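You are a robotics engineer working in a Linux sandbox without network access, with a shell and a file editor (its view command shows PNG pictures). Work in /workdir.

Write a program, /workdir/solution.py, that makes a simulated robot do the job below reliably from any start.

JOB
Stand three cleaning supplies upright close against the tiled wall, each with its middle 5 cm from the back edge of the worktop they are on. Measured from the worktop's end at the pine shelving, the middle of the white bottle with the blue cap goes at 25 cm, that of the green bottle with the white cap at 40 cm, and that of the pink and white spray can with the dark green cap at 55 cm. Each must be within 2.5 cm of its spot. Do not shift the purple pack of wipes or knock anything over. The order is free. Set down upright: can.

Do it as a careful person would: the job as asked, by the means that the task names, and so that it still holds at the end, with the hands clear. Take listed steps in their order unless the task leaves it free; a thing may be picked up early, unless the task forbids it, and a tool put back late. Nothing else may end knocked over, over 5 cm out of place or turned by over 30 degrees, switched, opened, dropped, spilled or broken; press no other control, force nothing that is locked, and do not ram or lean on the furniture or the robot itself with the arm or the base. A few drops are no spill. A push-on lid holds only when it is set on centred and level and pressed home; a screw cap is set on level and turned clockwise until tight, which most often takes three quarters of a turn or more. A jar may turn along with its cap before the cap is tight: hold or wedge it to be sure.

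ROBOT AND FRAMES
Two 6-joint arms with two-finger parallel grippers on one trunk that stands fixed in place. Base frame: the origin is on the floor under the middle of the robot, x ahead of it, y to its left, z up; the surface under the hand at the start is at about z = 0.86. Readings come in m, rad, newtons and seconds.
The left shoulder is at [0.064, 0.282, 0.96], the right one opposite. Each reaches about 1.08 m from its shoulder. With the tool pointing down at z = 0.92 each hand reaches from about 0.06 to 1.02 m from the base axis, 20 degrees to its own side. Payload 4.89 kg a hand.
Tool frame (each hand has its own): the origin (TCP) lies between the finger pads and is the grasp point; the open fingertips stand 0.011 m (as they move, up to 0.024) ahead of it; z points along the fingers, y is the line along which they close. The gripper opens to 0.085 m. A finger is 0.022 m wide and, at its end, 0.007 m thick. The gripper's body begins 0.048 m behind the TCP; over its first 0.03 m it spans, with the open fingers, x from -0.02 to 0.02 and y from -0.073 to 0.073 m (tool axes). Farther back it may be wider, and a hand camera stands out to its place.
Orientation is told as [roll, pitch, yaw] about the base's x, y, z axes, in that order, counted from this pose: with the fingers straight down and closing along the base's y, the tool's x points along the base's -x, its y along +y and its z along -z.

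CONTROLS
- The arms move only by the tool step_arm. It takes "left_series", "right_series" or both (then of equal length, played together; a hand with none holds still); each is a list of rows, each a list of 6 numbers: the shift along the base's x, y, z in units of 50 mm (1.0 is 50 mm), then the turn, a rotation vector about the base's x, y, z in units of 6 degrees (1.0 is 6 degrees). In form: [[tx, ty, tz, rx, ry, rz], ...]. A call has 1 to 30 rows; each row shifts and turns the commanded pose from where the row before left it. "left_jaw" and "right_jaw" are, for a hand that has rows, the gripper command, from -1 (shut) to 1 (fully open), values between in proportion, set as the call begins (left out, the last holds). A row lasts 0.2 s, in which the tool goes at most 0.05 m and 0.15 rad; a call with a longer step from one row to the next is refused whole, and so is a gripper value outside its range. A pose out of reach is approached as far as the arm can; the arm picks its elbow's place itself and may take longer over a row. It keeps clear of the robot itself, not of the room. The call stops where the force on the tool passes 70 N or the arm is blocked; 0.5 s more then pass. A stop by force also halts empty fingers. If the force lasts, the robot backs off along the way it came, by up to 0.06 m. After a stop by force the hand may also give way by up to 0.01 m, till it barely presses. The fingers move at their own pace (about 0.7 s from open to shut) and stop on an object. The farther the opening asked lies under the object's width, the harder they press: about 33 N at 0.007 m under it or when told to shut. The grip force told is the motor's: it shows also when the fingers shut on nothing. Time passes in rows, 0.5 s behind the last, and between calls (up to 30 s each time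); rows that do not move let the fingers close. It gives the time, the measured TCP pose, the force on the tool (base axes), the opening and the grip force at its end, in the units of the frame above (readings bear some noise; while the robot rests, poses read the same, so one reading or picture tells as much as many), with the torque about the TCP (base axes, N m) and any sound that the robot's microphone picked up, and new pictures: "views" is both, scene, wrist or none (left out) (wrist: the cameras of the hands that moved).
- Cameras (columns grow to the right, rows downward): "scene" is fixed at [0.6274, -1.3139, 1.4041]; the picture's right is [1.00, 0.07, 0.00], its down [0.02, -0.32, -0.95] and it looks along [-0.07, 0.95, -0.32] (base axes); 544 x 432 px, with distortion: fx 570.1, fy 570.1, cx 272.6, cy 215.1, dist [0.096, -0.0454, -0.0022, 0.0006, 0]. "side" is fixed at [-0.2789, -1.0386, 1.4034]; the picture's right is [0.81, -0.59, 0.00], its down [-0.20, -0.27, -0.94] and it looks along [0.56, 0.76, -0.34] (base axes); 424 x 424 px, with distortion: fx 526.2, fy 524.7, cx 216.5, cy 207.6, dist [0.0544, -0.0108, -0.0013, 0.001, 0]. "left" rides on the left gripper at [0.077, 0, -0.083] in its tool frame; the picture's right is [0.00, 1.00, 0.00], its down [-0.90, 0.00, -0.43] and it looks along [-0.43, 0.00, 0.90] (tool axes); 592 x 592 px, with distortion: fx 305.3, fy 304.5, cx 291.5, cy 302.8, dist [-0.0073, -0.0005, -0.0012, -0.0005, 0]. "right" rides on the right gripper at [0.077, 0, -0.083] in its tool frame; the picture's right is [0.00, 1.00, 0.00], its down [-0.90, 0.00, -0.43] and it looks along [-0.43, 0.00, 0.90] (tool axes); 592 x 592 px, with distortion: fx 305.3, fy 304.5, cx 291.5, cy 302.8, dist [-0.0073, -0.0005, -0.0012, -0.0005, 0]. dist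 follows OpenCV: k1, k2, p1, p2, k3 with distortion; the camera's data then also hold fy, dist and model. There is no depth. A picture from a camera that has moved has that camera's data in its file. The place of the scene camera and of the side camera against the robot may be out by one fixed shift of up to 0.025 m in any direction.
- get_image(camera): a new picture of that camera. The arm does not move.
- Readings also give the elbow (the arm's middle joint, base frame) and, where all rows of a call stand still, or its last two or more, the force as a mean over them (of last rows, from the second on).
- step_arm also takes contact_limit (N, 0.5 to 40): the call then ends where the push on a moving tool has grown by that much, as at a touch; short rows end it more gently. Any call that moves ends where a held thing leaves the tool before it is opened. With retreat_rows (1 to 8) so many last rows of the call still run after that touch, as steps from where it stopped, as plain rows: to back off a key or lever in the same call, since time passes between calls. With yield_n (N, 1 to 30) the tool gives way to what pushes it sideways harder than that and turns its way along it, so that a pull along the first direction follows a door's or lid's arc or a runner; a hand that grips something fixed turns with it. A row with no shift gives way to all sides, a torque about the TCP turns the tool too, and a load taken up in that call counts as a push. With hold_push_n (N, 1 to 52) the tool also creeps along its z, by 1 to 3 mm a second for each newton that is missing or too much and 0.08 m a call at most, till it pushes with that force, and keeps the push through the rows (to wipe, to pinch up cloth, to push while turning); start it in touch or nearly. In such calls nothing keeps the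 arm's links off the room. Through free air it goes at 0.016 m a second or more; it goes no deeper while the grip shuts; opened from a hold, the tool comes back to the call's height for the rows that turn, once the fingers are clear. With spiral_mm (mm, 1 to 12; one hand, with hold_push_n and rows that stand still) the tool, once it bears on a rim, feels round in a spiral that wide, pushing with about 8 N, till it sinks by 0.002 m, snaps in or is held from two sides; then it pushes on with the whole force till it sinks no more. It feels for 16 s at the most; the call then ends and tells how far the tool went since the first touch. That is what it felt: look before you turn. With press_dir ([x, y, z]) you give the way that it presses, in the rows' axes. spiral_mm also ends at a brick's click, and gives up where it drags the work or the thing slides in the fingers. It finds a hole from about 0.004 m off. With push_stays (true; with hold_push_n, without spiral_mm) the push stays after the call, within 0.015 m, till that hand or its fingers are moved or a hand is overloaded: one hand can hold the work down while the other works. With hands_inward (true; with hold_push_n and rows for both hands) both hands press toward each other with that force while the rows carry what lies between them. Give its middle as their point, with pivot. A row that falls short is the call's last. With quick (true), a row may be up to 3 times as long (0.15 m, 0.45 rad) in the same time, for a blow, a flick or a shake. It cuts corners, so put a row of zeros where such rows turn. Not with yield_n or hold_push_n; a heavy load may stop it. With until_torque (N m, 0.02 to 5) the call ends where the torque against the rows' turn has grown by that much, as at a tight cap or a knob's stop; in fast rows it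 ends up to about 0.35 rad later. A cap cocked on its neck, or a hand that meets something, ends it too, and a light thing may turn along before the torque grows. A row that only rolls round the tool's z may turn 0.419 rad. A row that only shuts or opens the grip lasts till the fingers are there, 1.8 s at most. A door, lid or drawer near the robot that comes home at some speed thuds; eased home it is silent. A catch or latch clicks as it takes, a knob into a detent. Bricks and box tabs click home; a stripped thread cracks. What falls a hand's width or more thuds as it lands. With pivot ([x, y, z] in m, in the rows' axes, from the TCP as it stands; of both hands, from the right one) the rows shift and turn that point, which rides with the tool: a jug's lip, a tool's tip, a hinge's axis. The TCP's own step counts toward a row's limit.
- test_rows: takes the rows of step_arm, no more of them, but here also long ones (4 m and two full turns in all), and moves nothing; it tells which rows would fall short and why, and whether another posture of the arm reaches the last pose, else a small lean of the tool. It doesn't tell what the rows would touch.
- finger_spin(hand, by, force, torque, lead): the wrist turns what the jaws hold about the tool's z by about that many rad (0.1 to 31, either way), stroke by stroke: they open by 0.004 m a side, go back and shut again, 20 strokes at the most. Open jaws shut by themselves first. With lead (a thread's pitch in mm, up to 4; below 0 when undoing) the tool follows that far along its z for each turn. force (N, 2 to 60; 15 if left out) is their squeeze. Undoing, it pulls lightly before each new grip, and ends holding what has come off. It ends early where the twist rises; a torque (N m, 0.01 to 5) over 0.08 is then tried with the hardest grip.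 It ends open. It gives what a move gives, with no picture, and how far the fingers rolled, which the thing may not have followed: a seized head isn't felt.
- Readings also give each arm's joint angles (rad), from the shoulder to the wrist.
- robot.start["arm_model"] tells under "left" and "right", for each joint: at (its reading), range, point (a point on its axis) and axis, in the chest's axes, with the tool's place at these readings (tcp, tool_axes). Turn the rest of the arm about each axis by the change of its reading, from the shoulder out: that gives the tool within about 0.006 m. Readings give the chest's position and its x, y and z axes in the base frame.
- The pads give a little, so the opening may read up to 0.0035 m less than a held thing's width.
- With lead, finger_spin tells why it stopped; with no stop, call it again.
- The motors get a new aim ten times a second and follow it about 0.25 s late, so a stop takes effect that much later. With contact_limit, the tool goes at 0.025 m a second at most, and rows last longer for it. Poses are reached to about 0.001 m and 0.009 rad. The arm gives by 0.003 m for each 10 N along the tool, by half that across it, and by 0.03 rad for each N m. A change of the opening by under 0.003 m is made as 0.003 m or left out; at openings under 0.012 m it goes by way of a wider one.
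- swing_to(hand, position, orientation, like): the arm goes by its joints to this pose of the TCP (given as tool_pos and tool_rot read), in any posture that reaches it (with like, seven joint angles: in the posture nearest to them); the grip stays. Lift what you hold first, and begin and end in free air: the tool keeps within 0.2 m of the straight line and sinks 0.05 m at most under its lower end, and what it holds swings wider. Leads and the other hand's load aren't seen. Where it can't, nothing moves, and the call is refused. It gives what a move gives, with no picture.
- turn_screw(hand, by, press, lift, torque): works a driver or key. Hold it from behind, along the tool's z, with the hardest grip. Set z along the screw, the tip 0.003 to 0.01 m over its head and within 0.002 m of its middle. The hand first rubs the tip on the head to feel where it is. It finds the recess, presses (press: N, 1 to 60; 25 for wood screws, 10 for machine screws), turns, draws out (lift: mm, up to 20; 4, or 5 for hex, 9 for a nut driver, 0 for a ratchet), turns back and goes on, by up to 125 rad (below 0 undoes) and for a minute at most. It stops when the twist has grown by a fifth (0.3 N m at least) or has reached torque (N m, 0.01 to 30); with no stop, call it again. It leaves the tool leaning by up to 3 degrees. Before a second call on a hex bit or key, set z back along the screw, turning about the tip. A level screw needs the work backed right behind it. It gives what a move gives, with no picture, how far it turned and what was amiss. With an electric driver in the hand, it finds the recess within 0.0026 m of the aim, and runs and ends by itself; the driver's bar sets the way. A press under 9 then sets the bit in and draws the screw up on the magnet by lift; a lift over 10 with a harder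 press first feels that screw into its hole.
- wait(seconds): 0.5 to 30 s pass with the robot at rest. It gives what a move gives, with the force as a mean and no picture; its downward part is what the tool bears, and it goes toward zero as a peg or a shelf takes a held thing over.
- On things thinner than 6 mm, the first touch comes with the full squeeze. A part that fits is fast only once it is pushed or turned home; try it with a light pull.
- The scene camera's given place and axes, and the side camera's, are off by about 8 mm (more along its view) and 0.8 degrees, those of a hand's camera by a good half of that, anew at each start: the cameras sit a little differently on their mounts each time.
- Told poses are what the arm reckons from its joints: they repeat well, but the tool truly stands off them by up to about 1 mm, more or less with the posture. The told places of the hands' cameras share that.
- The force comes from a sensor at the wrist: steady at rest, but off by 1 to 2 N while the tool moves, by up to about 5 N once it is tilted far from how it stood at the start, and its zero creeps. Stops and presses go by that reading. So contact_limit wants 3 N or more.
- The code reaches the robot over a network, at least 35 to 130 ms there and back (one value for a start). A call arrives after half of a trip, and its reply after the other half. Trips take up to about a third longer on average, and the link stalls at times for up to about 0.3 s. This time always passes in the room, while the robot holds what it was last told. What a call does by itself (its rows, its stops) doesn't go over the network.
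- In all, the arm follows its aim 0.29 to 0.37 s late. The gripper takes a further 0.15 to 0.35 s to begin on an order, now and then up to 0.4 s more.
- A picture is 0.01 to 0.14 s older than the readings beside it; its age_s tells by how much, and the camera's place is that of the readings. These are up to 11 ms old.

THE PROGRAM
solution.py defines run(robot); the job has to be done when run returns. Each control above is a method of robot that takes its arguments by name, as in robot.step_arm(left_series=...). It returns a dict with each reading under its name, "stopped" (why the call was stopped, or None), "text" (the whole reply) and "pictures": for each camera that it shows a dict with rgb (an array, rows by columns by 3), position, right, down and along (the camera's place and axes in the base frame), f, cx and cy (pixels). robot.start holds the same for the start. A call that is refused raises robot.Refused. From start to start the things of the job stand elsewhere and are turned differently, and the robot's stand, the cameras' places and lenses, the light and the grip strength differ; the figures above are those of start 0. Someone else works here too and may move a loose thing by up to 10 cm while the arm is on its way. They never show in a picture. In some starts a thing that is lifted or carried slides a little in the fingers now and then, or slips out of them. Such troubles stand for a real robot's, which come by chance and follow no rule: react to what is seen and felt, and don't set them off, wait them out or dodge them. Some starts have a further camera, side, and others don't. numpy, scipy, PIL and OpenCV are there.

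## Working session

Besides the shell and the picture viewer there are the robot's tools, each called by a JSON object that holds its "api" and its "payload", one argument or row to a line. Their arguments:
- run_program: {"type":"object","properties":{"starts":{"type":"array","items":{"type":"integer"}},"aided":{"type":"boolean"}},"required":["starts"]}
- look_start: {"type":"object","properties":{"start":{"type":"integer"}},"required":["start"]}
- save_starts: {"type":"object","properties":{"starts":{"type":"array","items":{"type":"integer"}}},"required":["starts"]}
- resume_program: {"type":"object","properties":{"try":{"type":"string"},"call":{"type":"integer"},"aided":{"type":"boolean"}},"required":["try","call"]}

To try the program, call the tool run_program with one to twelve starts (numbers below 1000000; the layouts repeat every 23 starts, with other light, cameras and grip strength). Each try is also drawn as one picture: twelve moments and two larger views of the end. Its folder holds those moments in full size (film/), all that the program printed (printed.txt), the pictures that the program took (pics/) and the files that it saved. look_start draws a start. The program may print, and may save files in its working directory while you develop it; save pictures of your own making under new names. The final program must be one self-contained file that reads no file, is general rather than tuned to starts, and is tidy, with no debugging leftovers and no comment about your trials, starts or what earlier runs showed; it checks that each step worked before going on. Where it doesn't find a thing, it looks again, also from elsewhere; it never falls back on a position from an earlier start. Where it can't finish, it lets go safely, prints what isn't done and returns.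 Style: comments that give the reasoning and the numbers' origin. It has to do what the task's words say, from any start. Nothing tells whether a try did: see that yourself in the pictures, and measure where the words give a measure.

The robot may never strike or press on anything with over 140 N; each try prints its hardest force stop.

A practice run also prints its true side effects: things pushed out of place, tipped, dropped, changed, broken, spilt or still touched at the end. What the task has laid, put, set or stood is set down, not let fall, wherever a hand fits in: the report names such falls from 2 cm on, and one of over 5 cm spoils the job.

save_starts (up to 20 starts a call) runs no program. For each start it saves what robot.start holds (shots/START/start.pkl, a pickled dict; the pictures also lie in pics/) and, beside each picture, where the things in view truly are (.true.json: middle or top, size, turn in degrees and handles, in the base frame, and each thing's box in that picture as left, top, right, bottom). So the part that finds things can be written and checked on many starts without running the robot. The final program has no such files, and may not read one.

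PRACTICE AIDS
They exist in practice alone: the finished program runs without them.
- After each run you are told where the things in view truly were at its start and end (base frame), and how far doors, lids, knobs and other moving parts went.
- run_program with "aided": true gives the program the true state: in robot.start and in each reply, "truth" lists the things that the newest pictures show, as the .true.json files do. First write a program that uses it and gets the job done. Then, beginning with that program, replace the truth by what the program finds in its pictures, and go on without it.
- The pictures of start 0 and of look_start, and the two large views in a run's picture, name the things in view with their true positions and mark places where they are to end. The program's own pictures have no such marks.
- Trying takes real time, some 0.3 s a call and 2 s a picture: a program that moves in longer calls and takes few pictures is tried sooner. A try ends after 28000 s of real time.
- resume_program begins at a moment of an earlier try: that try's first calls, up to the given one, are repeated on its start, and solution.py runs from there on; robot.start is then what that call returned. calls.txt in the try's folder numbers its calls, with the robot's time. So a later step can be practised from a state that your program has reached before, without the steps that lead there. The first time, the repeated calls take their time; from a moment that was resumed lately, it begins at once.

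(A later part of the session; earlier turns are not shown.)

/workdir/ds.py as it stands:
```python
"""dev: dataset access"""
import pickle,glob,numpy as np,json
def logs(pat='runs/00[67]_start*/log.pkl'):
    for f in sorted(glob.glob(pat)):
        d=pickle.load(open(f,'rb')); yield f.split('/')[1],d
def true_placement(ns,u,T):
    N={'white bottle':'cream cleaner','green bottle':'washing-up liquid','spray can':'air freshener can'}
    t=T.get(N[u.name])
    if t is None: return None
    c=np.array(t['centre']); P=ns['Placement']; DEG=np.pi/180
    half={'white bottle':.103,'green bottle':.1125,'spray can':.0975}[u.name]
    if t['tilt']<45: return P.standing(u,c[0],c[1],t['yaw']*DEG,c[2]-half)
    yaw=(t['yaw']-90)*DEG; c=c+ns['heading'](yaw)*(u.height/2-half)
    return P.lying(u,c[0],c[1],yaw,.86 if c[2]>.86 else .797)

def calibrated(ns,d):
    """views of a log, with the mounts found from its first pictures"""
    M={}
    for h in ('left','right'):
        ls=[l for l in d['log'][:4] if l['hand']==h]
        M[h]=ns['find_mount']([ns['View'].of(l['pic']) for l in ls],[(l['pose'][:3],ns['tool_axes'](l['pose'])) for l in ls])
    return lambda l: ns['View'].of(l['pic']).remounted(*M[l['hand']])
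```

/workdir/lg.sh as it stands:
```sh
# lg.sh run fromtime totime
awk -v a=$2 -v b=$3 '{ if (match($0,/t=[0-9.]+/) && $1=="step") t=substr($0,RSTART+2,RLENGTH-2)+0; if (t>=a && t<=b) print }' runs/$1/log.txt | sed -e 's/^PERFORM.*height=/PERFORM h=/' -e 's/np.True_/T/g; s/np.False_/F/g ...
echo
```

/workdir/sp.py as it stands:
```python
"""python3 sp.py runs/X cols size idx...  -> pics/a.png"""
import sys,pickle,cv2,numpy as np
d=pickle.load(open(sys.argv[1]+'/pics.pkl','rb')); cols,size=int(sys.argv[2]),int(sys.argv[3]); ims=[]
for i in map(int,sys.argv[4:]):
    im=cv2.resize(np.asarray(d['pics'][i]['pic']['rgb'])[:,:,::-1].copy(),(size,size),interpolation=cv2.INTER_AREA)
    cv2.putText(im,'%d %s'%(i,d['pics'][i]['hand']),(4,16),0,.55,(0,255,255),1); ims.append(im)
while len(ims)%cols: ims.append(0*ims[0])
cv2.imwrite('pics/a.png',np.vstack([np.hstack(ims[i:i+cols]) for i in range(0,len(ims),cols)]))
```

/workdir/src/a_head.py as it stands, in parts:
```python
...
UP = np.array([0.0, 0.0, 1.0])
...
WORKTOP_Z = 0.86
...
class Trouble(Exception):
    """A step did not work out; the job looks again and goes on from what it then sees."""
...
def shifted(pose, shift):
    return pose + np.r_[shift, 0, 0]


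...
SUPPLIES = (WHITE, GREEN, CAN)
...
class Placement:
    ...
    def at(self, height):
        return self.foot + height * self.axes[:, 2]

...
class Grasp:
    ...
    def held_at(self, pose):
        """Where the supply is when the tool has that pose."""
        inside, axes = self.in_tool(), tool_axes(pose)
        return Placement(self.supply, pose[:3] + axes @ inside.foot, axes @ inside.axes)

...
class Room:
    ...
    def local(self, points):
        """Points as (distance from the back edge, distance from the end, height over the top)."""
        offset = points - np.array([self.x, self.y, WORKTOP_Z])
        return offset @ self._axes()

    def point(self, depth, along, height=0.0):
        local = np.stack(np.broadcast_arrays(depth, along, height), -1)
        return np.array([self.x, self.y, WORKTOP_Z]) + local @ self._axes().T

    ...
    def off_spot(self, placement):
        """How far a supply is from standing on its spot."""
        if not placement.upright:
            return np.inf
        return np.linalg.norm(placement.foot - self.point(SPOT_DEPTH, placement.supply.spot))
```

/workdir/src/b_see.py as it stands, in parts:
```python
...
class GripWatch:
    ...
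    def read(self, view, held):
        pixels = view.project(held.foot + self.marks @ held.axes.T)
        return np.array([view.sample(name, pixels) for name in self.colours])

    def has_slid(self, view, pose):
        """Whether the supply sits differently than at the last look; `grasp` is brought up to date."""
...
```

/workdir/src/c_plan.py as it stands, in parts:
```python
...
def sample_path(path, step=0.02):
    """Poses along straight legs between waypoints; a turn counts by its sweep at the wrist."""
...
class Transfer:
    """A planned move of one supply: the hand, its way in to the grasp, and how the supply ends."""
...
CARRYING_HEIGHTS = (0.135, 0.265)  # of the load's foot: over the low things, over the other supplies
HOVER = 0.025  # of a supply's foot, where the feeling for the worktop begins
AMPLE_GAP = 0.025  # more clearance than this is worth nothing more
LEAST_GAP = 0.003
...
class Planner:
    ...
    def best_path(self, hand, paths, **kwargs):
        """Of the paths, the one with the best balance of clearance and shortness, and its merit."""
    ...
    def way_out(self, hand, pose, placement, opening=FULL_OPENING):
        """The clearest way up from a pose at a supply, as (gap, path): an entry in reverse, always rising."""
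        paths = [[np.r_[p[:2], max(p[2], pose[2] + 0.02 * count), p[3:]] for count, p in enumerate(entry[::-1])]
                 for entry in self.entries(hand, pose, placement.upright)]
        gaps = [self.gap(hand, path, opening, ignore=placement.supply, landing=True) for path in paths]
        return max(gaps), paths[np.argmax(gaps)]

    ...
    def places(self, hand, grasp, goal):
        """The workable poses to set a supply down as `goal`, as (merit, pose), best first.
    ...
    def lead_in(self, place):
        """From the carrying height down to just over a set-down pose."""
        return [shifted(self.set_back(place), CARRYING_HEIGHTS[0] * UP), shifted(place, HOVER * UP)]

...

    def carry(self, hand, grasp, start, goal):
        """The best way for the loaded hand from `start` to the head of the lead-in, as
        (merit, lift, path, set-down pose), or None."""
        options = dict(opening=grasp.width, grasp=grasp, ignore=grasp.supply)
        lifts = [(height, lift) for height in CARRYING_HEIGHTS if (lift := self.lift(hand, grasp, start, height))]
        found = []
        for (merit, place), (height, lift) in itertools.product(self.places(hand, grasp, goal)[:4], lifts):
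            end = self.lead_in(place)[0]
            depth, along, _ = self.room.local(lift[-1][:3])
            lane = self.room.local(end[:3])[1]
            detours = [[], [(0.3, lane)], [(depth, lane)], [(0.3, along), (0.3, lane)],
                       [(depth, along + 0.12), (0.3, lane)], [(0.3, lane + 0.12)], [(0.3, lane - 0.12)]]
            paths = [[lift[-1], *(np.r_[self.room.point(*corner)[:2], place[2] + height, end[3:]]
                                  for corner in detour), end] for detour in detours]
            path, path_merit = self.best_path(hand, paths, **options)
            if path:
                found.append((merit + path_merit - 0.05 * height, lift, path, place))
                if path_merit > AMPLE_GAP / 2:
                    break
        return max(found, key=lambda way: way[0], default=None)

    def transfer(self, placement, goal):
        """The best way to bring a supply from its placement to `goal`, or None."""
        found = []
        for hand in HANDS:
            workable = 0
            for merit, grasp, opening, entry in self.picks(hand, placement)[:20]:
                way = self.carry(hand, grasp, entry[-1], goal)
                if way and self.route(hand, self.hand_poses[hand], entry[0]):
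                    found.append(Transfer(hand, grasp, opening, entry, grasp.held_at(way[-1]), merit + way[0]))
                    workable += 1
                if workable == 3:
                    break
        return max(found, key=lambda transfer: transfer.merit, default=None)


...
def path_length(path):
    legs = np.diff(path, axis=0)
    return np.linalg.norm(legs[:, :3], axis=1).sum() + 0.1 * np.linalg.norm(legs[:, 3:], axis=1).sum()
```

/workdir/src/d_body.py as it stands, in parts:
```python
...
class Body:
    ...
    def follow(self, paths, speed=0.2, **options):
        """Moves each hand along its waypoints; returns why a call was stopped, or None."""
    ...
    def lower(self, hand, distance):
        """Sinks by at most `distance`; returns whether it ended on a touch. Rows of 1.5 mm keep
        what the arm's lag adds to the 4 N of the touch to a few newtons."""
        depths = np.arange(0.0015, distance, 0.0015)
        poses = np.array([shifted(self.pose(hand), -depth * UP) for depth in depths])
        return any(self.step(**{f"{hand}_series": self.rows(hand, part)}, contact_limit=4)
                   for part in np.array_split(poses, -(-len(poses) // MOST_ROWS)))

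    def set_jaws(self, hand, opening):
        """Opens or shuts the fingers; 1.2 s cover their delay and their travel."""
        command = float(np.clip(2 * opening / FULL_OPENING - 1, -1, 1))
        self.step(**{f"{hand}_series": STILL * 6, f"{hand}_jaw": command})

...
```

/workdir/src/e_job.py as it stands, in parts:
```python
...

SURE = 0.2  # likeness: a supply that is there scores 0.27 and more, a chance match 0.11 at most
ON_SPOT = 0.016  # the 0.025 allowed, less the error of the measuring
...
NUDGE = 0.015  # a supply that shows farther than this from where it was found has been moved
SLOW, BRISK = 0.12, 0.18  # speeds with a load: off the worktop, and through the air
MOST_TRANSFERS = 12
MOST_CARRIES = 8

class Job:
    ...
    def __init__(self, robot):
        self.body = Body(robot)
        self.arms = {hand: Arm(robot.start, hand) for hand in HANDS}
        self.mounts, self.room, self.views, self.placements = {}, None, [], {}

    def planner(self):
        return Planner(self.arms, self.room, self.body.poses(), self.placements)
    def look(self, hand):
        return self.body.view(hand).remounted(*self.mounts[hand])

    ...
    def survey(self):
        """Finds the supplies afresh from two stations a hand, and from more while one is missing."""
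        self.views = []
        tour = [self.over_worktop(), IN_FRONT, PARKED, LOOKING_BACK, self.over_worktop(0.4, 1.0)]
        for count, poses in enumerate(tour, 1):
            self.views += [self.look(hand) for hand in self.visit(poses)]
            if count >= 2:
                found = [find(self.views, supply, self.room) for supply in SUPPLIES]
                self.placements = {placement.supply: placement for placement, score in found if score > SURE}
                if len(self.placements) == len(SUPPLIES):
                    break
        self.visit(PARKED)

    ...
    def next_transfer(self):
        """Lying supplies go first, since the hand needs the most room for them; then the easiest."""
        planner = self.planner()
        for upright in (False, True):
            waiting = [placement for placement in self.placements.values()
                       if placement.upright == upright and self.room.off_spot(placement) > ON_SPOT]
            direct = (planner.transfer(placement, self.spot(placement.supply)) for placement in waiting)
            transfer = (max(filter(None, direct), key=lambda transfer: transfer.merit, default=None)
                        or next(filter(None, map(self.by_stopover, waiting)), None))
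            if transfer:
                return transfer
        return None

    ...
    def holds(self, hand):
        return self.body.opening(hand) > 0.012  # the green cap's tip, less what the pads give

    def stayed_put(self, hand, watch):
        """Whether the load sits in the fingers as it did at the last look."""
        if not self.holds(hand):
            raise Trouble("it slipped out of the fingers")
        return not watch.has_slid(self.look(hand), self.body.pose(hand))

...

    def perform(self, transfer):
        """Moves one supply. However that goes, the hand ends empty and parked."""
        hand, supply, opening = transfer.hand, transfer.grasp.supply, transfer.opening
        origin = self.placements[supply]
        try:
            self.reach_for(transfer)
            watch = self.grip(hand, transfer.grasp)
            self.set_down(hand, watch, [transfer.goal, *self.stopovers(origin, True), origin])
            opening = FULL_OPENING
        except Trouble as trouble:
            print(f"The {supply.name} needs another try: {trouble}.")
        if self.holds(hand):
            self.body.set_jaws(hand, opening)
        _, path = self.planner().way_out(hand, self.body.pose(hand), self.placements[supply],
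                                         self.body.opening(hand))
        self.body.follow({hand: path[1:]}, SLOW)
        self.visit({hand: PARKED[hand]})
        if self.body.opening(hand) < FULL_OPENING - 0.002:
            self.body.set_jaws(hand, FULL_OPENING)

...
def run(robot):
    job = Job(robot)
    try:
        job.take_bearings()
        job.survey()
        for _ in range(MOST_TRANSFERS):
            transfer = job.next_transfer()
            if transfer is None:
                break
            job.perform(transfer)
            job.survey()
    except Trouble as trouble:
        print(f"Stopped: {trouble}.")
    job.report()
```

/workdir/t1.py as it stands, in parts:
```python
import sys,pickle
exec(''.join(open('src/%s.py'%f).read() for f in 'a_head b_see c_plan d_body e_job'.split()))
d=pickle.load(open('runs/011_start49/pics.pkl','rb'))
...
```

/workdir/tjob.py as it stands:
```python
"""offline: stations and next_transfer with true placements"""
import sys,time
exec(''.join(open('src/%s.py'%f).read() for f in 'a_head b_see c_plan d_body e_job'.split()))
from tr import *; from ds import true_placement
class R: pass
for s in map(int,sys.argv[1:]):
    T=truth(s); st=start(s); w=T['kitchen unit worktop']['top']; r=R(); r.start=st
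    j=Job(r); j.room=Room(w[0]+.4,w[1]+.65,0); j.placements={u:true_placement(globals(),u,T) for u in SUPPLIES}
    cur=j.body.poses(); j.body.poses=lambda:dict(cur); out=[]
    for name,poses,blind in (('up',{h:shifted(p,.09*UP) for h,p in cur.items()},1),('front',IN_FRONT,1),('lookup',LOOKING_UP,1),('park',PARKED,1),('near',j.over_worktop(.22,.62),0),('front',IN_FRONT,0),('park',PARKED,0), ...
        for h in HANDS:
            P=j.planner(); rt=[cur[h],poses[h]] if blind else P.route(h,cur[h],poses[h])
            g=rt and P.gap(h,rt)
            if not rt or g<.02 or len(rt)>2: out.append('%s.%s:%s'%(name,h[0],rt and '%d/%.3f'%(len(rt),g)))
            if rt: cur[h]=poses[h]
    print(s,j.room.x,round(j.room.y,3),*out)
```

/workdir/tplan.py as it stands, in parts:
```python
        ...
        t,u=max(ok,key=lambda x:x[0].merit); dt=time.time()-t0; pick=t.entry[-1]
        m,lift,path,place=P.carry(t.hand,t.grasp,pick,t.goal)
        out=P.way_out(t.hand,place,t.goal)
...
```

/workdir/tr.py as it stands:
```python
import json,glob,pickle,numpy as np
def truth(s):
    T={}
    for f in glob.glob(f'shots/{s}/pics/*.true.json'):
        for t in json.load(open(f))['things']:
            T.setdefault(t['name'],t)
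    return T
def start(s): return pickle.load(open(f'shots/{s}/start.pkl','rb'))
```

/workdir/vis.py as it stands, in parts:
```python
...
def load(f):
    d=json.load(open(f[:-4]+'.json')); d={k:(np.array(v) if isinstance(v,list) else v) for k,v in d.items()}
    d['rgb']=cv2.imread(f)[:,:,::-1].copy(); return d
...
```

```bash
cd /workdir && python3 - <<'E'
def sub(f,a,b):
    s=open(f).read(); assert s.count(a)==1,(f,a,s.count(a)); open(f,'w').write(s.replace(a,b))
def between(f,a,b,new):
    s=open(f).read(); i=s.index(a); j=s.index(b,i); open(f,'w').write(s[:i]+new+s[j:])
A,B,C,D,J=['src/%s.py'%f for f in 'a_head b_see c_plan d_body e_job'.split()]
between(C,"    def carry(self","    def transfer(self",'''    def carry(self, hand, grasp, start, goal):
        """The best way for the loaded hand, as (merit, path), or None. The path ends with a pose
        that hovers over the goal and one that sets the load down."""
        options = dict(opening=grasp.width, grasp=grasp, ignore=grasp.supply)
        place = grasp.pose(goal, start[4])
        if np.linalg.norm(grasp.held_at(start).foot - goal.foot) < 0.08:  # too near for anything to be between
            hover = shifted(place, HOVER * UP)
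            path = [start, np.r_[start[:2], max(start[2], hover[2]), start[3:]], hover, place]
            gap = min(self.gap(hand, path[1:], landing=True, **options), self.way_out(hand, place, goal)[0])
            if gap >= LEAST_GAP:
                return gap + AMPLE_GAP, path

        lifts = [(height, lift) for height in CARRYING_HEIGHTS if (lift := self.lift(hand, grasp, start, height))]
        found = []
        for (merit, place), (height, lift) in itertools.product(self.places(hand, grasp, goal)[:4], lifts):
            end, hover = self.lead_in(place)
            depth, along, _ = self.room.local(lift[-1][:3])
            lane = self.room.local(end[:3])[1]
            detours = [[], [(0.3, lane)], [(depth, lane)], [(0.3, along), (0.3, lane)],
                       [(depth, along + 0.12), (0.3, lane)], [(0.3, lane + 0.12)], [(0.3, lane - 0.12)]]
            paths = [[lift[-1], *(np.r_[self.room.point(*corner)[:2], place[2] + height, end[3:]]
                                  for corner in detour), end] for detour in detours]
            path, path_merit = self.best_path(hand, paths, **options)
            if path:
                found.append((merit + path_merit - 0.05 * height, lift + path[1:] + [hover, place]))
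                if path_merit > AMPLE_GAP / 2:
                    break
        return max(found, key=lambda way: way[0], default=None)

''')
sub(C,"""                    found.append(Transfer(hand, grasp, opening, entry, grasp.held_at(way[-1]), merit + way[0]))
""","""                    found.append(Transfer(hand, grasp, opening, entry, grasp.held_at(way[1][-1]), merit + way[0]))
""")
between(J,"    def stayed_put(self","    def perform(self",'''    def has_slid(self, hand, watch):
        if not self.holds(hand):
            raise Trouble("it slipped out of the fingers")
        return watch.has_slid(self.look(hand), self.body.pose(hand))

    def carry(self, hand, watch, path):
        """Follows a path, with a look at the load after each leg and at least every 0.25 m. Returns
        True once the load rests at the path's end, False as soon as the path needs planning anew."""
        *flight, hover, place = path
        goal = watch.grasp.held_at(place)
        legs = [(pose, {}) for pose in sample_path(flight, step=0.25)] + [(hover, {"contact_limit": 5})]
        for pose, options in legs:
            if path_length([self.body.pose(hand), pose]) < 0.005:
                continue
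            stopped = self.body.follow({hand: [pose]}, LOADED, **options)
            if stopped:
                self.body.set_jaws(hand, 0)  # empty fingers need a moment to show it
            if self.has_slid(hand, watch) or stopped:
                return False
        touched = self.body.lower(hand, HOVER + 0.015)
        self.has_slid(hand, watch)
        # A touch at another height than the worktop's is on something else, or with the load askew.
        held = watch.grasp.held_at(self.body.pose(hand))
        return touched and all(np.linalg.norm(held.at(h) - goal.at(h)) < 0.015 for h in (0, watch.grasp.height))

    def set_down(self, hand, watch, goals):
        """Brings the load to the first of the goals that it can reach as it now sits in the hand,
        or else straight down."""
        for _ in range(MOST_CARRIES):
            planner = self.planner()
            ways = (planner.carry(hand, watch.grasp, self.body.pose(hand), goal) for goal in goals)
            way = next(filter(None, ways), None)
            if way is None or self.carry(hand, watch, way[1]):
                break
        else:
            way = None
        if way is None:
            self.body.lower(hand, self.body.pose(hand)[2] - WORKTOP_Z)
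        self.placements[watch.grasp.supply] = watch.grasp.held_at(self.body.pose(hand))

''')
sub(J,"SLOW, BRISK = 0.12, 0.18  # speeds with a load: off the worktop, and through the air\nMOST_TRANSFERS = 12\n","SLOW, LOADED = 0.12, 0.16  # speeds: of the hand around a supply, and with one in its fingers\nMOST_TRIES = 7  # for each supply\n")
sub(J,"SURE = 0.2  # likeness: a supply that is there scores 0.27 and more, a chance match 0.11 at most","SURE = 0.15  # likeness: a supply that is there scores 0.22 and more, a chance match 0.11 at most")
sub(J,"""self.views, self.placements = {}, None, [], {}
""","""self.views, self.placements = {}, None, [], {}
        self.tries = dict.fromkeys(SUPPLIES, 0)
""")
sub(J,"""            waiting = [placement for placement in self.placements.values()
                       if placement.upright == upright and self.room.off_spot(placement) > ON_SPOT]
""","""            waiting = [placement for supply, placement in self.placements.items() if self.tries[supply] < MOST_TRIES
                       and placement.upright == upright and self.room.off_spot(placement) > ON_SPOT]
""")
sub(J,"""        origin = self.placements[supply]
""","""        origin = self.placements[supply]
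        self.tries[supply] += 1
""")
sub(J,"""        for _ in range(MOST_TRANSFERS):
            transfer = job.next_transfer()
            if transfer is None:
                break
""","""        while transfer := job.next_transfer():
""")
E
python3 - <<'E'
s=open('/workdir/tplan.py').read()
s=s.replace("m,lift,path,place=P.carry(t.hand,t.grasp,pick,t.goal)","m,path=P.carry(t.hand,t.grasp,pick,t.goal); place=path[-1]; lift=path[:3]; path=path[2:-2]")
open('/workdir/tplan.py','w').write(s)
E
(python3 tplan.py 0 1 2 3 4 5 6 7 8 9 10 11 > /tmp/p1.txt 2>&1 &  python3 tplan.py 12 13 14 15 16 17 18 19 20 21 22 > /tmp/p2.txt 2>&1; wait); cat /tmp/p1.txt /tmp/p2.txt
```

```text
0 green r h120 t55 w0 yaw 0 op85 eU pl 0 n2 lift 0.14 m 0.073 gaps 0.025 0.025 out U 0.025 3s
0 white r h140 t55 w0 yaw 0 op85 eU pl 20 n2 lift 0.14 m 0.068 gaps 0.024 0.025 out B 0.025 2s
0 spray r h135 t56 w0 yaw 0 op85 eU pl -29 n2 lift 0.14 m 0.067 gaps 0.025 0.025 out U 0.022 1s
1 green r h120 t55 w0 yaw 0 op85 eU pl 0 n2 lift 0.14 m 0.074 gaps 0.025 0.025 out U 0.025 3s
1 spray l h135 t56 w0 yaw -20 op85 eU pl -20 n2 lift 0.14 m 0.064 gaps 0.025 0.025 out B 0.023 2s
1 white r h140 t55 w0 yaw 0 op85 eU pl 20 n4 lift 0.14 m 0.064 gaps 0.022 0.025 out B 0.025 1s
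2 green r h120 t55 w0 yaw 0 op68 eU pl 0 n2 lift 0.14 m 0.070 gaps 0.025 0.025 out U 0.025 6s
2 spray r h135 t56 w0 yaw 20 op85 eU pl -29 n2 lift 0.14 m 0.064 gaps 0.025 0.025 out U 0.022 4s
2 white r h140 t55 w0 yaw 180 op85 eU pl 20 n2 lift 0.14 m 0.048 gaps 0.025 0.025 out B 0.025 2s
3 green l h120 t55 w0 yaw 0 op85 eU pl 0 n2 lift 0.14 m 0.074 gaps 0.025 0.025 out U 0.025 2s
3 spray l h135 t56 w0 yaw 20 op85 eU pl -20 n2 lift 0.14 m 0.070 gaps 0.025 0.025 out U 0.025 1s
3 white l h100 t52 w1 yaw -110 op85 eU pl 40 n2 lift 0.39 m 0.031 gaps 0.025 0.025 out U 0.011 1s
4 green r h120 t55 w0 yaw 0 op85 eU pl 0 n2 lift 0.14 m 0.073 gaps 0.025 0.025 out U 0.025 3s
4 white r h140 t55 w0 yaw 0 op85 eU pl 29 n2 lift 0.14 m 0.057 gaps 0.025 0.025 out B 0.021 2s
4 spray r h135 t56 w0 yaw -100 op85 eU pl -29 n3 lift 0.14 m 0.056 gaps 0.025 0.025 out U 0.022 1s
5 spray r h138 t49 w0 yaw -20 op85 eU pl -29 n2 lift 0.14 m 0.062 gaps 0.025 0.025 out U 0.022 3s
5 white l h160 t38 w0 yaw 0 op85 eU pl 0 n2 lift 0.14 m 0.058 gaps 0.023 0.025 out U 0.025 2s
5 green r h120 t55 w0 yaw 24 op85 eU pl 0 n2 lift 0.14 m 0.056 gaps 0.025 0.025 out U 0.025 1s
6 green r h125 t47 w0 yaw 0 op85 eU pl 0 n2 lift 0.14 m 0.071 gaps 0.025 0.025 out U 0.025 4s
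6 spray r h138 t49 w0 yaw -20 op85 eU pl -29 n2 lift 0.14 m 0.064 gaps 0.025 0.025 out U 0.022 2s
6 white r h140 t55 w0 yaw 24 op85 eU pl 20 n2 lift 0.14 m 0.050 gaps 0.025 0.025 out B 0.025 2s
7 green l h125 t47 w0 yaw 0 op85 eU pl 0 n3 lift 0.14 m 0.063 gaps 0.025 0.020 out U 0.025 4s
7 spray r h138 t49 w0 yaw 0 op85 eU pl -29 n2 lift 0.14 m 0.065 gaps 0.025 0.025 out U 0.022 2s
7 white r h140 t55 w0 yaw 0 op85 eU pl 20 n2 lift 0.14 m 0.067 gaps 0.025 0.025 out B 0.025 1s
8 green r h120 t55 w0 yaw -11 op85 eU pl 0 n2 lift 0.14 m 0.064 gaps 0.025 0.025 out U 0.025 3s
8 spray r h135 t56 w0 yaw -80 op85 eU pl -29 n3 lift 0.14 m 0.059 gaps 0.025 0.025 out U 0.022 2s
8 white r h140 t55 w0 yaw 11 op85 eU pl 29 n2 lift 0.14 m 0.048 gaps 0.025 0.025 out B 0.021 1s
9 spray r h135 t56 w0 yaw -59 op85 eU pl -29 n2 lift 0.14 m 0.062 gaps 0.025 0.025 out U 0.022 2s green
9 white r h140 t55 w0 yaw 0 op85 eU pl 29 n2 lift 0.14 m 0.056 gaps 0.025 0.025 out B 0.021 1s green
9 FAIL ['green bottle']
10 green r h125 t47 w0 yaw -11 op85 eU pl 0 n3 lift 0.14 m 0.056 gaps 0.024 0.023 out U 0.025 4s
10 spray r h135 t56 w0 yaw -20 op85 eU pl -29 n2 lift 0.14 m 0.064 gaps 0.025 0.025 out U 0.022 3s
10 white r h140 t55 w0 yaw 180 op85 eU pl 20 n2 lift 0.14 m 0.048 gaps 0.025 0.025 out B 0.025 2s
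11 spray r h135 t56 w0 yaw 0 op85 eU pl -29 n2 lift 0.14 m 0.066 gaps 0.025 0.025 out U 0.022 4s
11 green r h120 t55 w0 yaw 0 op85 eU pl 0 n2 lift 0.14 m 0.074 gaps 0.025 0.025 out U 0.025 4s
11 white r h140 t55 w0 yaw 24 op85 eU pl 20 n4 lift 0.14 m 0.041 gaps 0.025 0.016 out B 0.025 3s
12 green r h120 t55 w0 yaw 0 op85 eU pl 10 n2 lift 0.14 m 0.068 gaps 0.025 0.025 out B 0.025 3s
12 spray r h135 t56 w0 yaw 0 op85 eU pl -29 n2 lift 0.14 m 0.063 gaps 0.025 0.025 out B 0.022 2s
12 white l h145 t47 w1 yaw 90 op85 eU pl 29 n4 lift 0.14 m 0.028 gaps 0.025 0.020 out U 0.017 1s
13 spray l h135 t56 w0 yaw 20 op85 eU pl 0 n2 lift 0.14 m 0.071 gaps 0.025 0.025 out U 0.025 3s
13 green l h120 t55 w1 yaw 90 op85 eU pl 0 n2 lift 0.14 m 0.034 gaps 0.015 0.025 out U 0.025 2s
13 white l h145 t47 w1 yaw 90 op85 eU pl 29 n4 lift 0.14 m 0.034 gaps 0.025 0.025 out U 0.017 1s
14 white r h140 t55 w0 yaw 24 op65 eU pl 20 n2 lift 0.14 m 0.047 gaps 0.019 0.025 out U 0.025 4s
14 spray r h135 t56 w0 yaw 20 op85 eU pl -29 n2 lift 0.14 m 0.063 gaps 0.024 0.025 out U 0.022 2s
14 green r h120 t55 w0 yaw 180 op85 eU pl 0 n2 lift 0.14 m 0.053 gaps 0.025 0.025 out U 0.025 1s
15 white r h140 t55 w0 yaw 0 op85 eU pl 29 n2 lift 0.14 m 0.069 gaps 0.025 0.025 out U 0.022 3s
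15 green l h125 t47 w0 yaw 0 op85 eU pl -10 n3 lift 0.14 m 0.063 gaps 0.020 0.025 out B 0.025 2s
15 spray r h135 t56 w0 yaw -20 op85 eU pl -29 n2 lift 0.14 m 0.066 gaps 0.025 0.025 out U 0.022 1s
16 green l h125 t47 w0 yaw 0 op85 eU pl -10 n4 lift 0.14 m 0.066 gaps 0.025 0.025 out U 0.025 3s
16 white l h145 t47 w0 yaw 0 op85 eU pl 29 n2 lift 0.14 m 0.065 gaps 0.025 0.025 out U 0.022 2s
16 spray r h135 t56 w0 yaw 0 op85 eU pl -29 n2 lift 0.14 m 0.063 gaps 0.025 0.025 out B 0.022 1s
17 spray r h135 t56 w0 yaw -20 op85 eU pl -29 n2 lift 0.14 m 0.066 gaps 0.025 0.025 out U 0.022 3s
17 green r h120 t55 w1 yaw 90 op85 eU pl 0 n2 lift 0.14 m 0.046 gaps 0.025 0.025 out U 0.025 3s
17 white r h140 t55 w0 yaw 180 op85 eU pl 20 n2 lift 0.14 m 0.053 gaps 0.025 0.025 out U 0.025 2s
18 green r h120 t55 w0 yaw 0 op85 eU pl 0 n2 lift 0.14 m 0.068 gaps 0.021 0.025 out U 0.025 4s
18 spray r h135 t56 w0 yaw 0 op85 eU pl -29 n2 lift 0.14 m 0.065 gaps 0.025 0.025 out U 0.022 2s
18 white r h140 t55 w0 yaw 0 op65 eU pl 29 n4 lift 0.14 m 0.049 gaps 0.022 0.025 out B 0.021 1s
19 spray r h138 t49 w0 yaw 20 op85 eU pl -29 n2 lift 0.14 m 0.061 gaps 0.025 0.025 out U 0.022 3s
19 green r h125 t47 w0 yaw 0 op85 eU pl 0 n2 lift 0.14 m 0.057 gaps 0.013 0.025 out U 0.025 2s
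19 white r h140 t55 w0 yaw 0 op85 eU pl 20 n4 lift 0.14 m 0.061 gaps 0.025 0.020 out B 0.025 1s
20 green l h120 t55 w0 yaw 0 op85 eU pl 0 n2 lift 0.14 m 0.073 gaps 0.025 0.025 out U 0.025 3s
20 white l h145 t47 w0 yaw 0 op85 eU pl 29 n2 lift 0.14 m 0.061 gaps 0.021 0.025 out U 0.022 2s
20 spray l h135 t56 w0 yaw -100 op85 eU pl -20 n2 lift 0.14 m 0.060 gaps 0.024 0.025 out U 0.025 1s
21 white r h140 t55 w0 yaw 0 op85 eU pl 20 n2 lift 0.14 m 0.073 gaps 0.025 0.025 out U 0.025 3s
21 spray r h135 t56 w0 yaw -40 op85 eU pl -29 n2 lift 0.14 m 0.064 gaps 0.025 0.025 out U 0.022 1s
21 green r h120 t55 w1 yaw -90 op85 eU pl 0 n2 lift 0.14 m 0.045 gaps 0.025 0.025 out U 0.025 1s
22 green r h125 t47 w0 yaw 0 op85 eU pl 10 n2 lift 0.14 m 0.068 gaps 0.025 0.025 out U 0.025 3s
22 spray l h135 t56 w0 yaw 0 op85 eU pl -20 n2 lift 0.14 m 0.073 gaps 0.025 0.025 out U 0.025 2s
22 white l h160 t38 w0 yaw 0 op85 eU pl 0 n3 lift 0.14 m 0.050 gaps 0.016 0.025 out U 0.025 1s
```

```bash
cd /workdir && sed -i "s/j.over_worktop(.22,.62)/j.over_worktop()/" tjob.py && python3 tjob.py $(seq 0 22); (python3 tlie.py k -1 -9 $(seq 1 28) > /tmp/l1.txt 2>&1 & python3 tlie.py 29 61 > /tmp/l2.txt 2>&1; wait); cat /tmp/l1.txt /tmp/l2.txt
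```

```text
0 0.991 0.397 far.r:None
1 0.991 0.397 far.r:None
2 0.991 0.397 far.r:None
3 0.991 0.447 far.r:None
4 1.041 0.347 far.r:2/0.012 park.r:2/0.012
5 0.991 0.447 far.r:None
6 0.991 0.397 far.r:None
7 0.991 0.397 far.r:None
8 1.041 0.347 far.r:2/0.012 park.r:2/0.012
9 1.041 0.347 far.r:2/0.012 park.r:2/0.012
10 0.991 0.397 far.r:None
11 0.991 0.397 far.r:None
12 1.041 0.447
13 0.991 0.597 up.l:2/-0.002 front.l:2/-0.002 far.r:2/0.020 park.r:2/0.020
14 0.991 0.347 up.l:2/-0.003 front.l:2/-0.003 far.r:None
15 0.991 0.347 far.r:None
16 1.041 0.447
17 0.991 0.347 far.r:None
18 1.041 0.347 far.r:2/0.012 park.r:2/0.012
19 0.991 0.397 far.r:None
20 0.991 0.447 far.r:None
21 0.991 0.347 up.l:2/0.004 up.r:2/0.018 front.l:2/-0.001 far.r:None
22 0.991 0.447 far.r:None
ok   -1 L0 bk0.99 white d0.21 a0.44 y-121 others ['g']: wR(h100 t90)>lie90 wR(h100 t52) 2s
ok   -9 L9 bk1.04 green d0.19 a0.50 y59 others []: gR(h100 t78)>lie90 gR(h100 t52) 1s
ok   1 L10 bk0.99 green d0.27 a0.38 y117 others []: gR(h100 t52) 1s
ok   2 L19 bk0.99 white d0.48 a0.56 y-112 others ['s']: wL(h100 t58) 2s
ok   3 L18 bk1.04 white d0.12 a0.38 y-7 others []: wR(h100 t115)>lie90 wR(h112 t58) 1s
FAIL 4 L16 bk1.04 spray d0.18 a0.64 y15 others []: gL(h120 t55) wL(h145 t47) 3s
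ok   5 L15 bk0.99 spray d0.73 a0.66 y123 others []: sR(h112 t90)>lie90 sR(h100 t52) 2s
ok   6 L10 bk0.99 green d0.74 a0.50 y62 others ['w', 's']: gL(h100 t52) 1s
FAIL 7 L21 bk0.99 green d0.26 a0.64 y-178 others ['s']: wR(h140 t55) 1s
FAIL 8 L16 bk1.04 white d0.31 a0.18 y-7 others ['g']: sR(h135 t56) 1s
ok   9 L9 bk1.04 spray d0.56 a0.67 y129 others ['w', 'g']: sR(h100 t52) 0s
ok   10 L17 bk0.99 spray d0.41 a0.20 y68 others ['w']: sR(h100 t78)>lie90 sR(h100 t58) 2s
ok   11 L3 bk0.99 white d0.31 a0.42 y58 others ['s']: wL(h100 t58) 1s
ok   12 L14 bk0.99 white d0.30 a0.26 y61 others ['g', 's']: wR(h100 t78)>lie90 wR(h100 t52) 2s
ok   13 L20 bk0.99 spray d0.26 a0.61 y-150 others []: sR(h100 t102)>lie45 sR(h112 t58) 2s
ok   14 L3 bk0.99 spray d0.50 a0.45 y94 others ['w']: gL(h120 t55) sL(h100 t52) 2s
ok   15 L21 bk0.99 spray d0.45 a0.20 y78 others ['g']: sR(h112 t58) 0s
ok   16 L12 bk1.04 green d0.49 a0.14 y134 others ['w', 's']: gL(h100 t90)>lie90 gL(h100 t52) 2s
ok   17 L17 bk0.99 spray d0.21 a0.35 y-25 others ['w']: sR(h100 t78)>lie90 sR(h100 t58) 2s
ok   18 L20 bk0.99 green d0.73 a0.46 y51 others ['s']: gL(h100 t52) 1s
ok   19 L13 bk0.99 green d0.27 a0.55 y101 others ['s']: gL(h100 t52) 1s
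ok   20 L20 bk0.99 white d0.74 a0.54 y-18 others ['g']: wL(h112 t58) 1s
ok   21 L6 bk0.99 spray d0.49 a0.71 y-27 others []: sR(h100 t78)>lie90 sR(h100 t52) 2s
ok   22 L17 bk0.99 green d0.64 a0.15 y19 others ['w']: gR(h100 t52) 1s
ok   23 L0 bk0.99 spray d0.51 a0.63 y-107 others ['g']: sR(h100 t52) 1s
ok   24 L8 bk1.04 white d0.45 a0.46 y134 others []: wR(h112 t58) 0s
ok   25 L11 bk0.99 white d0.60 a0.20 y-98 others ['g', 's']: wL(h100 t58) 1s
ok   26 L19 bk0.99 green d0.62 a0.45 y48 others ['w']: gR(h100 t52) 1s
ok   27 L0 bk0.99 spray d0.71 a0.59 y-176 others ['w', 'g']: sL(h100 t65)>lie-176 sR(h112 t65) 3s
FAIL 28 L15 bk0.99 spray d0.10 a0.32 y135 others []: wR(h140 t55) gL(h125 t47) 3s
ok   29 L21 bk0.99 white d0.61 a0.49 y173 others ['s']: wL(h100 t52) 1s
ok   30 L2 bk0.99 white d0.60 a0.64 y-62 others ['g']: wR(h100 t52) 1s
ok   31 L12 bk1.04 spray d0.53 a0.14 y-161 others ['w']: sL(h100 t65)>lie90 sR(h112 t58) 3s
ok   32 L20 bk0.99 white d0.54 a0.70 y168 others ['g', 's']: wL(h100 t52) 2s
ok   33 L20 bk0.99 green d0.47 a0.34 y92 others ['s']: gR(h100 t90)>lie90 gR(h100 t52) 3s
ok   34 L1 bk0.99 white d0.40 a0.59 y137 others ['g']: wR(h112 t90)>lie90 wL(h100 t52) 2s
ok   35 L2 bk0.99 green d0.68 a0.61 y145 others ['w']: gR(h100 t52) 3s
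ok   36 L8 bk1.04 white d0.53 a0.43 y12 others ['s']: wR(h112 t58) 1s
ok   37 L3 bk0.99 spray d0.28 a0.39 y173 others ['w', 'g']: sR(h112 t58) 1s
ok   38 L5 bk0.99 green d0.70 a0.15 y120 others ['w']: gR(h100 t52) 1s
ok   39 L22 bk0.99 green d0.46 a0.59 y-125 others ['s']: gR(h100 t52) 2s
ok   40 L12 bk1.04 spray d0.53 a0.67 y-8 others []: sR(h100 t58) 1s
ok   41 L15 bk0.99 spray d0.64 a0.33 y4 others ['g']: sR(h100 t52) 1s
ok   42 L2 bk0.99 spray d0.60 a0.20 y-17 others ['w']: sR(h112 t52) 1s
ok   43 L11 bk0.99 green d0.47 a0.26 y90 others ['w']: gR(h100 t52) 2s
ok   44 L15 bk0.99 white d0.29 a0.52 y41 others ['g']: wR(h112 t52) 0s
ok   45 L21 bk0.99 green d0.41 a0.59 y106 others []: gL(h100 t52) 1s
ok   46 L11 bk0.99 spray d0.70 a0.17 y46 others ['w', 'g']: sR(h100 t52) 1s
ok   47 L2 bk0.99 spray d0.65 a0.43 y-115 others ['g']: sR(h112 t58) 1s
ok   48 L2 bk0.99 green d0.51 a0.64 y32 others []: gR(h100 t52) 1s
ok   49 L0 bk0.99 green d0.74 a0.42 y-139 others []: gL(h112 t52) 0s
ok   50 L17 bk0.99 spray d0.23 a0.51 y-156 others []: gR(h120 t55) wR(h140 t55) sL(h112 t52)>lie-90 sR(h100 t52) 6s
ok   51 L8 bk1.04 spray d0.60 a0.25 y110 others ['w', 'g']: sR(h100 t52) 1s
ok   52 L22 bk0.99 green d0.44 a0.70 y-36 others ['s']: gR(h100 t90)>lie90 gL(h100 t52) 2s
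ok   53 L17 bk0.99 white d0.13 a0.52 y114 others ['g']: wR(h100 t52) 1s
ok   54 L7 bk0.99 white d0.39 a0.55 y-128 others ['g']: wL(h100 t58) 1s
ok   55 L22 bk0.99 spray d0.40 a0.57 y73 others ['g']: sR(h112 t58) 1s
ok   56 L8 bk1.04 spray d0.43 a0.26 y38 others ['w']: sR(h112 t65) 0s
ok   57 L1 bk0.99 spray d0.33 a0.22 y-25 others ['w']: sL(h112 t52)>lie90 sR(h112 t58) 3s
ok   58 L11 bk0.99 white d0.64 a0.21 y-70 others ['g', 's']: wR(h100 t52) 1s
ok   59 L18 bk1.04 green d0.19 a0.22 y-177 others ['s']: gR(h100 t52)>lie90 gR(h100 t52) 2s
ok   60 L4 bk1.04 white d0.66 a0.45 y168 others ['g']: wR(h100 t52) 1s
```

```bash
cd /workdir && sed -i 's/self.over_worktop(0.4, 1.0)\]/self.over_worktop(0.4, 0.75)]/' src/e_job.py && sed -i 's/over_worktop(.4,1.)/over_worktop(.4,.75)/' tjob.py && python3 tjob.py 0 4 13 15 | cut -c1-100; sh lg.sh 011_start55 315 352
```

```text
0 0.991 0.397
4 1.041 0.347
13 0.991 0.597 up.l:2/-0.002 front.l:2/-0.002
15 0.991 0.347 far.r:2/0.020 park.r:2/0.020

r t=316.9 [0.913, 0.091, 1.135, 0.962, 0.525] w 0.0452 F [1.6, 0.0, -7.9] pic79 |  watch False 0.14 0.01 55
r t=323.2 [0.982, 0.09, 1.025, 0.955, 0.527] w 0.0452 F [1.7, -0.4, -7.8] {'cl': 5}  pic80 |  watch True 0.156 0.017 56
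r t=325.3 [0.982, 0.09, 1.05, 0.955, 0.527] w 0.0452 F [1.7, -0.4, -8.5] pic81 |  watch False 0.156 0.017 56
r t=328.1 [0.915, 0.09, 1.154, 0.955, 0.527] w 0.0452 F [1.9, -0.1, -8.4] pic82 |  watch False 0.156 0.017 56
r t=329.9 [0.914, 0.087, 1.152, 0.984, 0.52] w 0.0452 F [1.7, -0.2, -7.8] pic83 |  watch False 0.156 0.017 56
r t=334.9 [0.958, 0.087, 1.072, 0.988, 0.519] w 0.0452 F [1.8, 0.0, -1.3] {'cl': 5} stopped in row 6 (right hand) CONTACT
r t=336.8 [0.958, 0.087, 1.073, 0.983, 0.518] w 0.0403 F [2.0, 0.4, -0.5] {'right_jaw': -1.0}  pic84 |  watch True 0.238 -0.006 89
r t=338.6 [0.958, 0.087, 1.073, 0.99, 0.519] w 0.0403 F [2.4, -0.1, -0.4] {'cl': 4} stopped in row 4 (right hand) CONTACT
r t=341.0 [0.958, 0.087, 1.072, 0.984, 0.519] w 0.0851 F [1.6, -0.6, -1.2] {'right_jaw': 1.0} 
r t=344.1 [0.958, 0.087, 1.031, 0.984, 0.519] w 0.0851 F [1.9, -0.2, -1.0]
l t=347.9 [0.624, 0.115, 1.26, 0.382, 0.004] w 0.0851 F [-1.5, 2.4, 0.2] pic85
l t=350.9 [0.36, 0.2, 1.37, 0.005, -0.005] w 0.0851 F [0.5, 0.3, -0.1] pic86
```

```bash
cd /workdir && sh lg.sh 011_start55 350 420 | head -30; python3 sp.py runs/011_start55 4 400 76 80 83 84
```

```text
l t=350.9 [0.36, 0.2, 1.37, 0.005, -0.005] w 0.0851 F [0.5, 0.3, -0.1] pic86
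l t=354.1 [0.27, 0.38, 1.34, -0.001, 0.002] w 0.0851 F [-0.2, 0.3, 0.7]
r t=360.0 [0.3, -0.451, 1.339, 0.002, 0.0] w 0.0851 F [0.4, 0.3, -0.7] pic87 pic88
l t=364.5 [0.3, 0.15, 1.349, -0.525, -0.004] w 0.0851 F [1.8, -1.2, 1.0]
r t=367.0 [0.3, -0.25, 1.349, -0.606, 0.002] w 0.0851 F [0.2, 0.9, 1.3] pic89 pic90
l t=373.3 [0.624, -0.054, 1.261, 0.384, 0.002] w 0.0851 F [-0.7, 1.8, 0.8]
r t=377.4 [0.623, -0.655, 1.26, 0.379, 0.005] w 0.0851 F [0.2, -0.5, -1.4] pic91 pic92
l t=385.3 [0.27, 0.38, 1.34, 0.002, -0.004] w 0.0851 F [0.3, -0.1, 0.3]
r t=388.6 [0.3, -0.45, 1.34, 0.005, 0.002] w 0.0851 F [0.3, 0.3, -0.9]
SURVEY 8 [('white', [0.988, 0.107, 0.96], 29, T, 0.35), ('green', [1.002, -0.055, 0.96], 75, T, 0.45), ('spray', [0.986, -0.198, 0.96], 0, T, 0.24)]
```

View /workdir/pics/a.png

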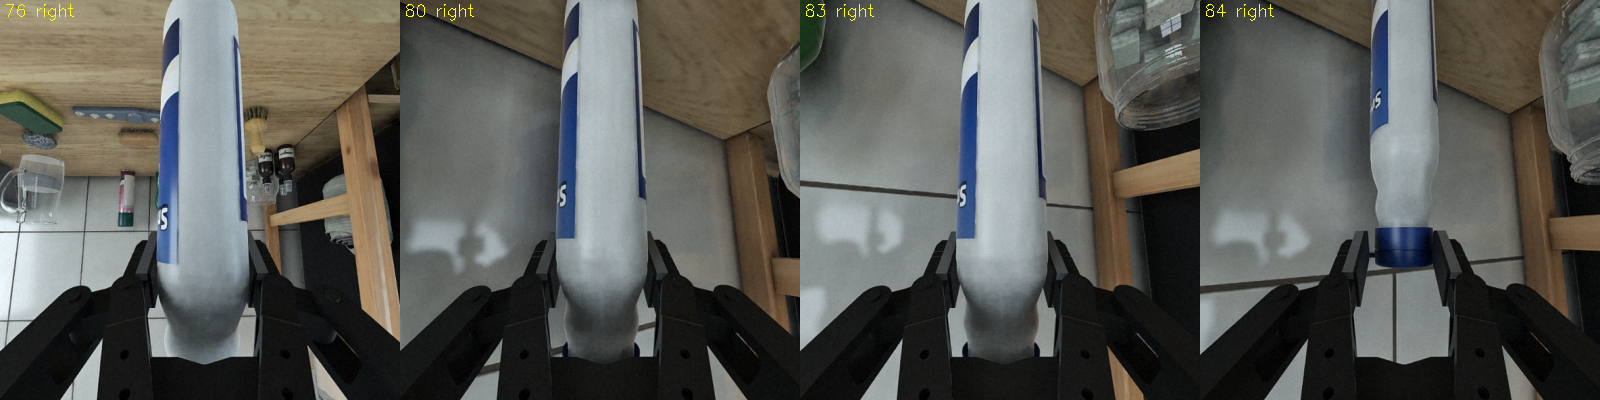

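```bash
cd /workdir && sh lg.sh 011_start55 285 315; grep -c watch runs/011_start*/log.txt; grep -h "watch True" runs/011_start*/log.txt
```

```text
r t=287.2 [0.3, -0.45, 1.34, -0.001, 0.005] w 0.0851 F [0.2, 0.1, -0.3]
SURVEY 4 [('white', [0.319, 0.049, 0.96], 2, T, 0.6), ('green', [1.002, -0.056, 0.96], 78, T, 0.43), ('spray', [0.986, -0.2, 0.96], 0, T, 0.53)]
PERFORM h=0.14, back=0.01, tilt=0.9599310885968813, across_wide=False) right
r t=292.3 [0.31, 0.048, 1.135, 0.955, 0.036] w 0.0851 F [1.5, -1.6, -2.0] pic71 |  refit [0.3203, 0.0473, 0.96] 2 0.74
r t=296.0 [0.31, 0.048, 1.068, 0.964, 0.036] w 0.0851 F [1.3, -1.0, -2.2] {'cl': 8}  pic72 |  refit [0.3207, 0.0474, 0.96] 2 0.65
r t=299.7 [0.31, 0.047, 1.0, 0.955, 0.038] w 0.0851 F [1.5, -1.1, -1.9] {'cl': 8}  pic73 |  refit [0.3206, 0.0473, 0.96] 2 0.55
r t=301.4 [0.311, 0.047, 1.0, 0.963, 0.039] w 0.0851 F [1.5, -1.3, -1.9] {'cl': 8} 
r t=304.1 [0.311, 0.046, 1.0, 0.963, 0.037] w 0.0452 F [2.4, -1.1, -2.0] {'right_jaw': -1.0}  pic74
r t=305.9 [0.311, 0.047, 1.025, 0.962, 0.038] w 0.0452 F [1.4, -1.2, -9.7] pic75 |  watch False 0.14 0.01 55
r t=308.4 [0.31, 0.047, 1.137, 0.967, 0.037] w 0.0452 F [1.2, -1.3, -9.5] pic76 |  watch False 0.14 0.01 55
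r t=311.2 [0.513, 0.061, 1.137, 0.961, 0.195] w 0.0452 F [1.4, -1.0, -8.9] pic77 |  watch False 0.14 0.01 55
r t=314.0 [0.712, 0.076, 1.136, 0.96, 0.354] w 0.0452 F [1.4, -0.7, -8.7] pic78 |  watch False 0.14 0.01 55

runs/011_start46/log.txt:23
runs/011_start49/log.txt:0
runs/011_start55/log.txt:49
runs/011_start57/log.txt:30
  watch True 0.062 0.003 113
  watch True 0.061 0.007 119
  watch True 0.059 0.01 124
  watch True 0.061 0.006 119
  watch True 0.062 0.002 114
  watch True 0.062 0.005 118
  watch True 0.063 -0.0 113
  watch True 0.061 0.009 113
  watch True 0.196 0.009 54
  watch True 0.156 0.017 56
  watch True 0.238 -0.006 89
  watch True 0.14 0.014 51
  watch True 0.141 0.02 57
  watch True 0.149 0.019 52
  watch True 0.145 0.012 56
```

```bash
cd /workdir && cat ttrack.py; python3 - <<'E'
import pickle,glob
for f in sorted(glob.glob('runs/*/log.pkl'))[-3:]:
    d=pickle.load(open(f,'rb')); print(f,d.keys(),len(d['log']),d['log'][0].keys(),[l.get('tag') for l in d['log']][:40])
E
```

```text
import sys,time
exec(open('src/a_head.py').read()+open('src/b_see.py').read())
from ds import *; from draw import crop; from mont import mont
ims=[]; E={}; rng=np.random.default_rng(0)
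for name,d in logs(*sys.argv[1:]):
    V=calibrated(globals(),d)
    for i,l in enumerate(d['log']):
        if l['tag'] not in('over','around','back','up'): continue
        u=[s for s in SUPPLIES if s.name==l['supply']][0]
        tp=true_placement(globals(),u,l['truth']); v=V(l)
        p=refit([v],replace(tp,foot=tp.foot+np.r_[rng.normal(0,.006,2),0]),turn=False)
        e=(p.foot-tp.foot)*1e3; e=np.array([e@heading(l['pose'][4]),e@heading(l['pose'][4]+np.pi/2)]); E.setdefault((l['tag'],u.name),[]).append([*e,likeness([v],p)])
        if np.linalg.norm(e)>5:
            im=crop(v,l['pic'],[tp,p]); cv2.putText(im,'%s %d %s %d %d'%(name[4:],i,l['tag'],*e),(5,20),0,.55,(255,255,255),2); ims.append(im)
for k in sorted(E): e=np.array(E[k]); print(k,len(e),e[:,:2].mean(0).round(1),e[:,:2].std(0).round(1),abs(e[:,:2]).max(0).round(1),'like',np.sort(e[:,2]).round(2)[[0,1,-1]])
mont(ims,'pics/a.png',5,300)
runs/010_start20/log.pkl dict_keys(['log', 'room']) 8 dict_keys(['tag', 'hand', 'pic', 'pose', 'axes', 'truth']) ['front', 'front', 'near', 'near', 'close', 'close', 'down', 'down']
runs/010_start46/log.pkl dict_keys(['log', 'room']) 7 dict_keys(['tag', 'hand', 'pic', 'pose', 'axes', 'truth']) ['front', 'front', 'near', 'near', 'close', 'down', 'down']
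runs/010_start9/log.pkl dict_keys(['log', 'room']) 6 dict_keys(['tag', 'hand', 'pic', 'pose', 'axes', 'truth']) ['front', 'front', 'near', 'near', 'close', 'down']
```

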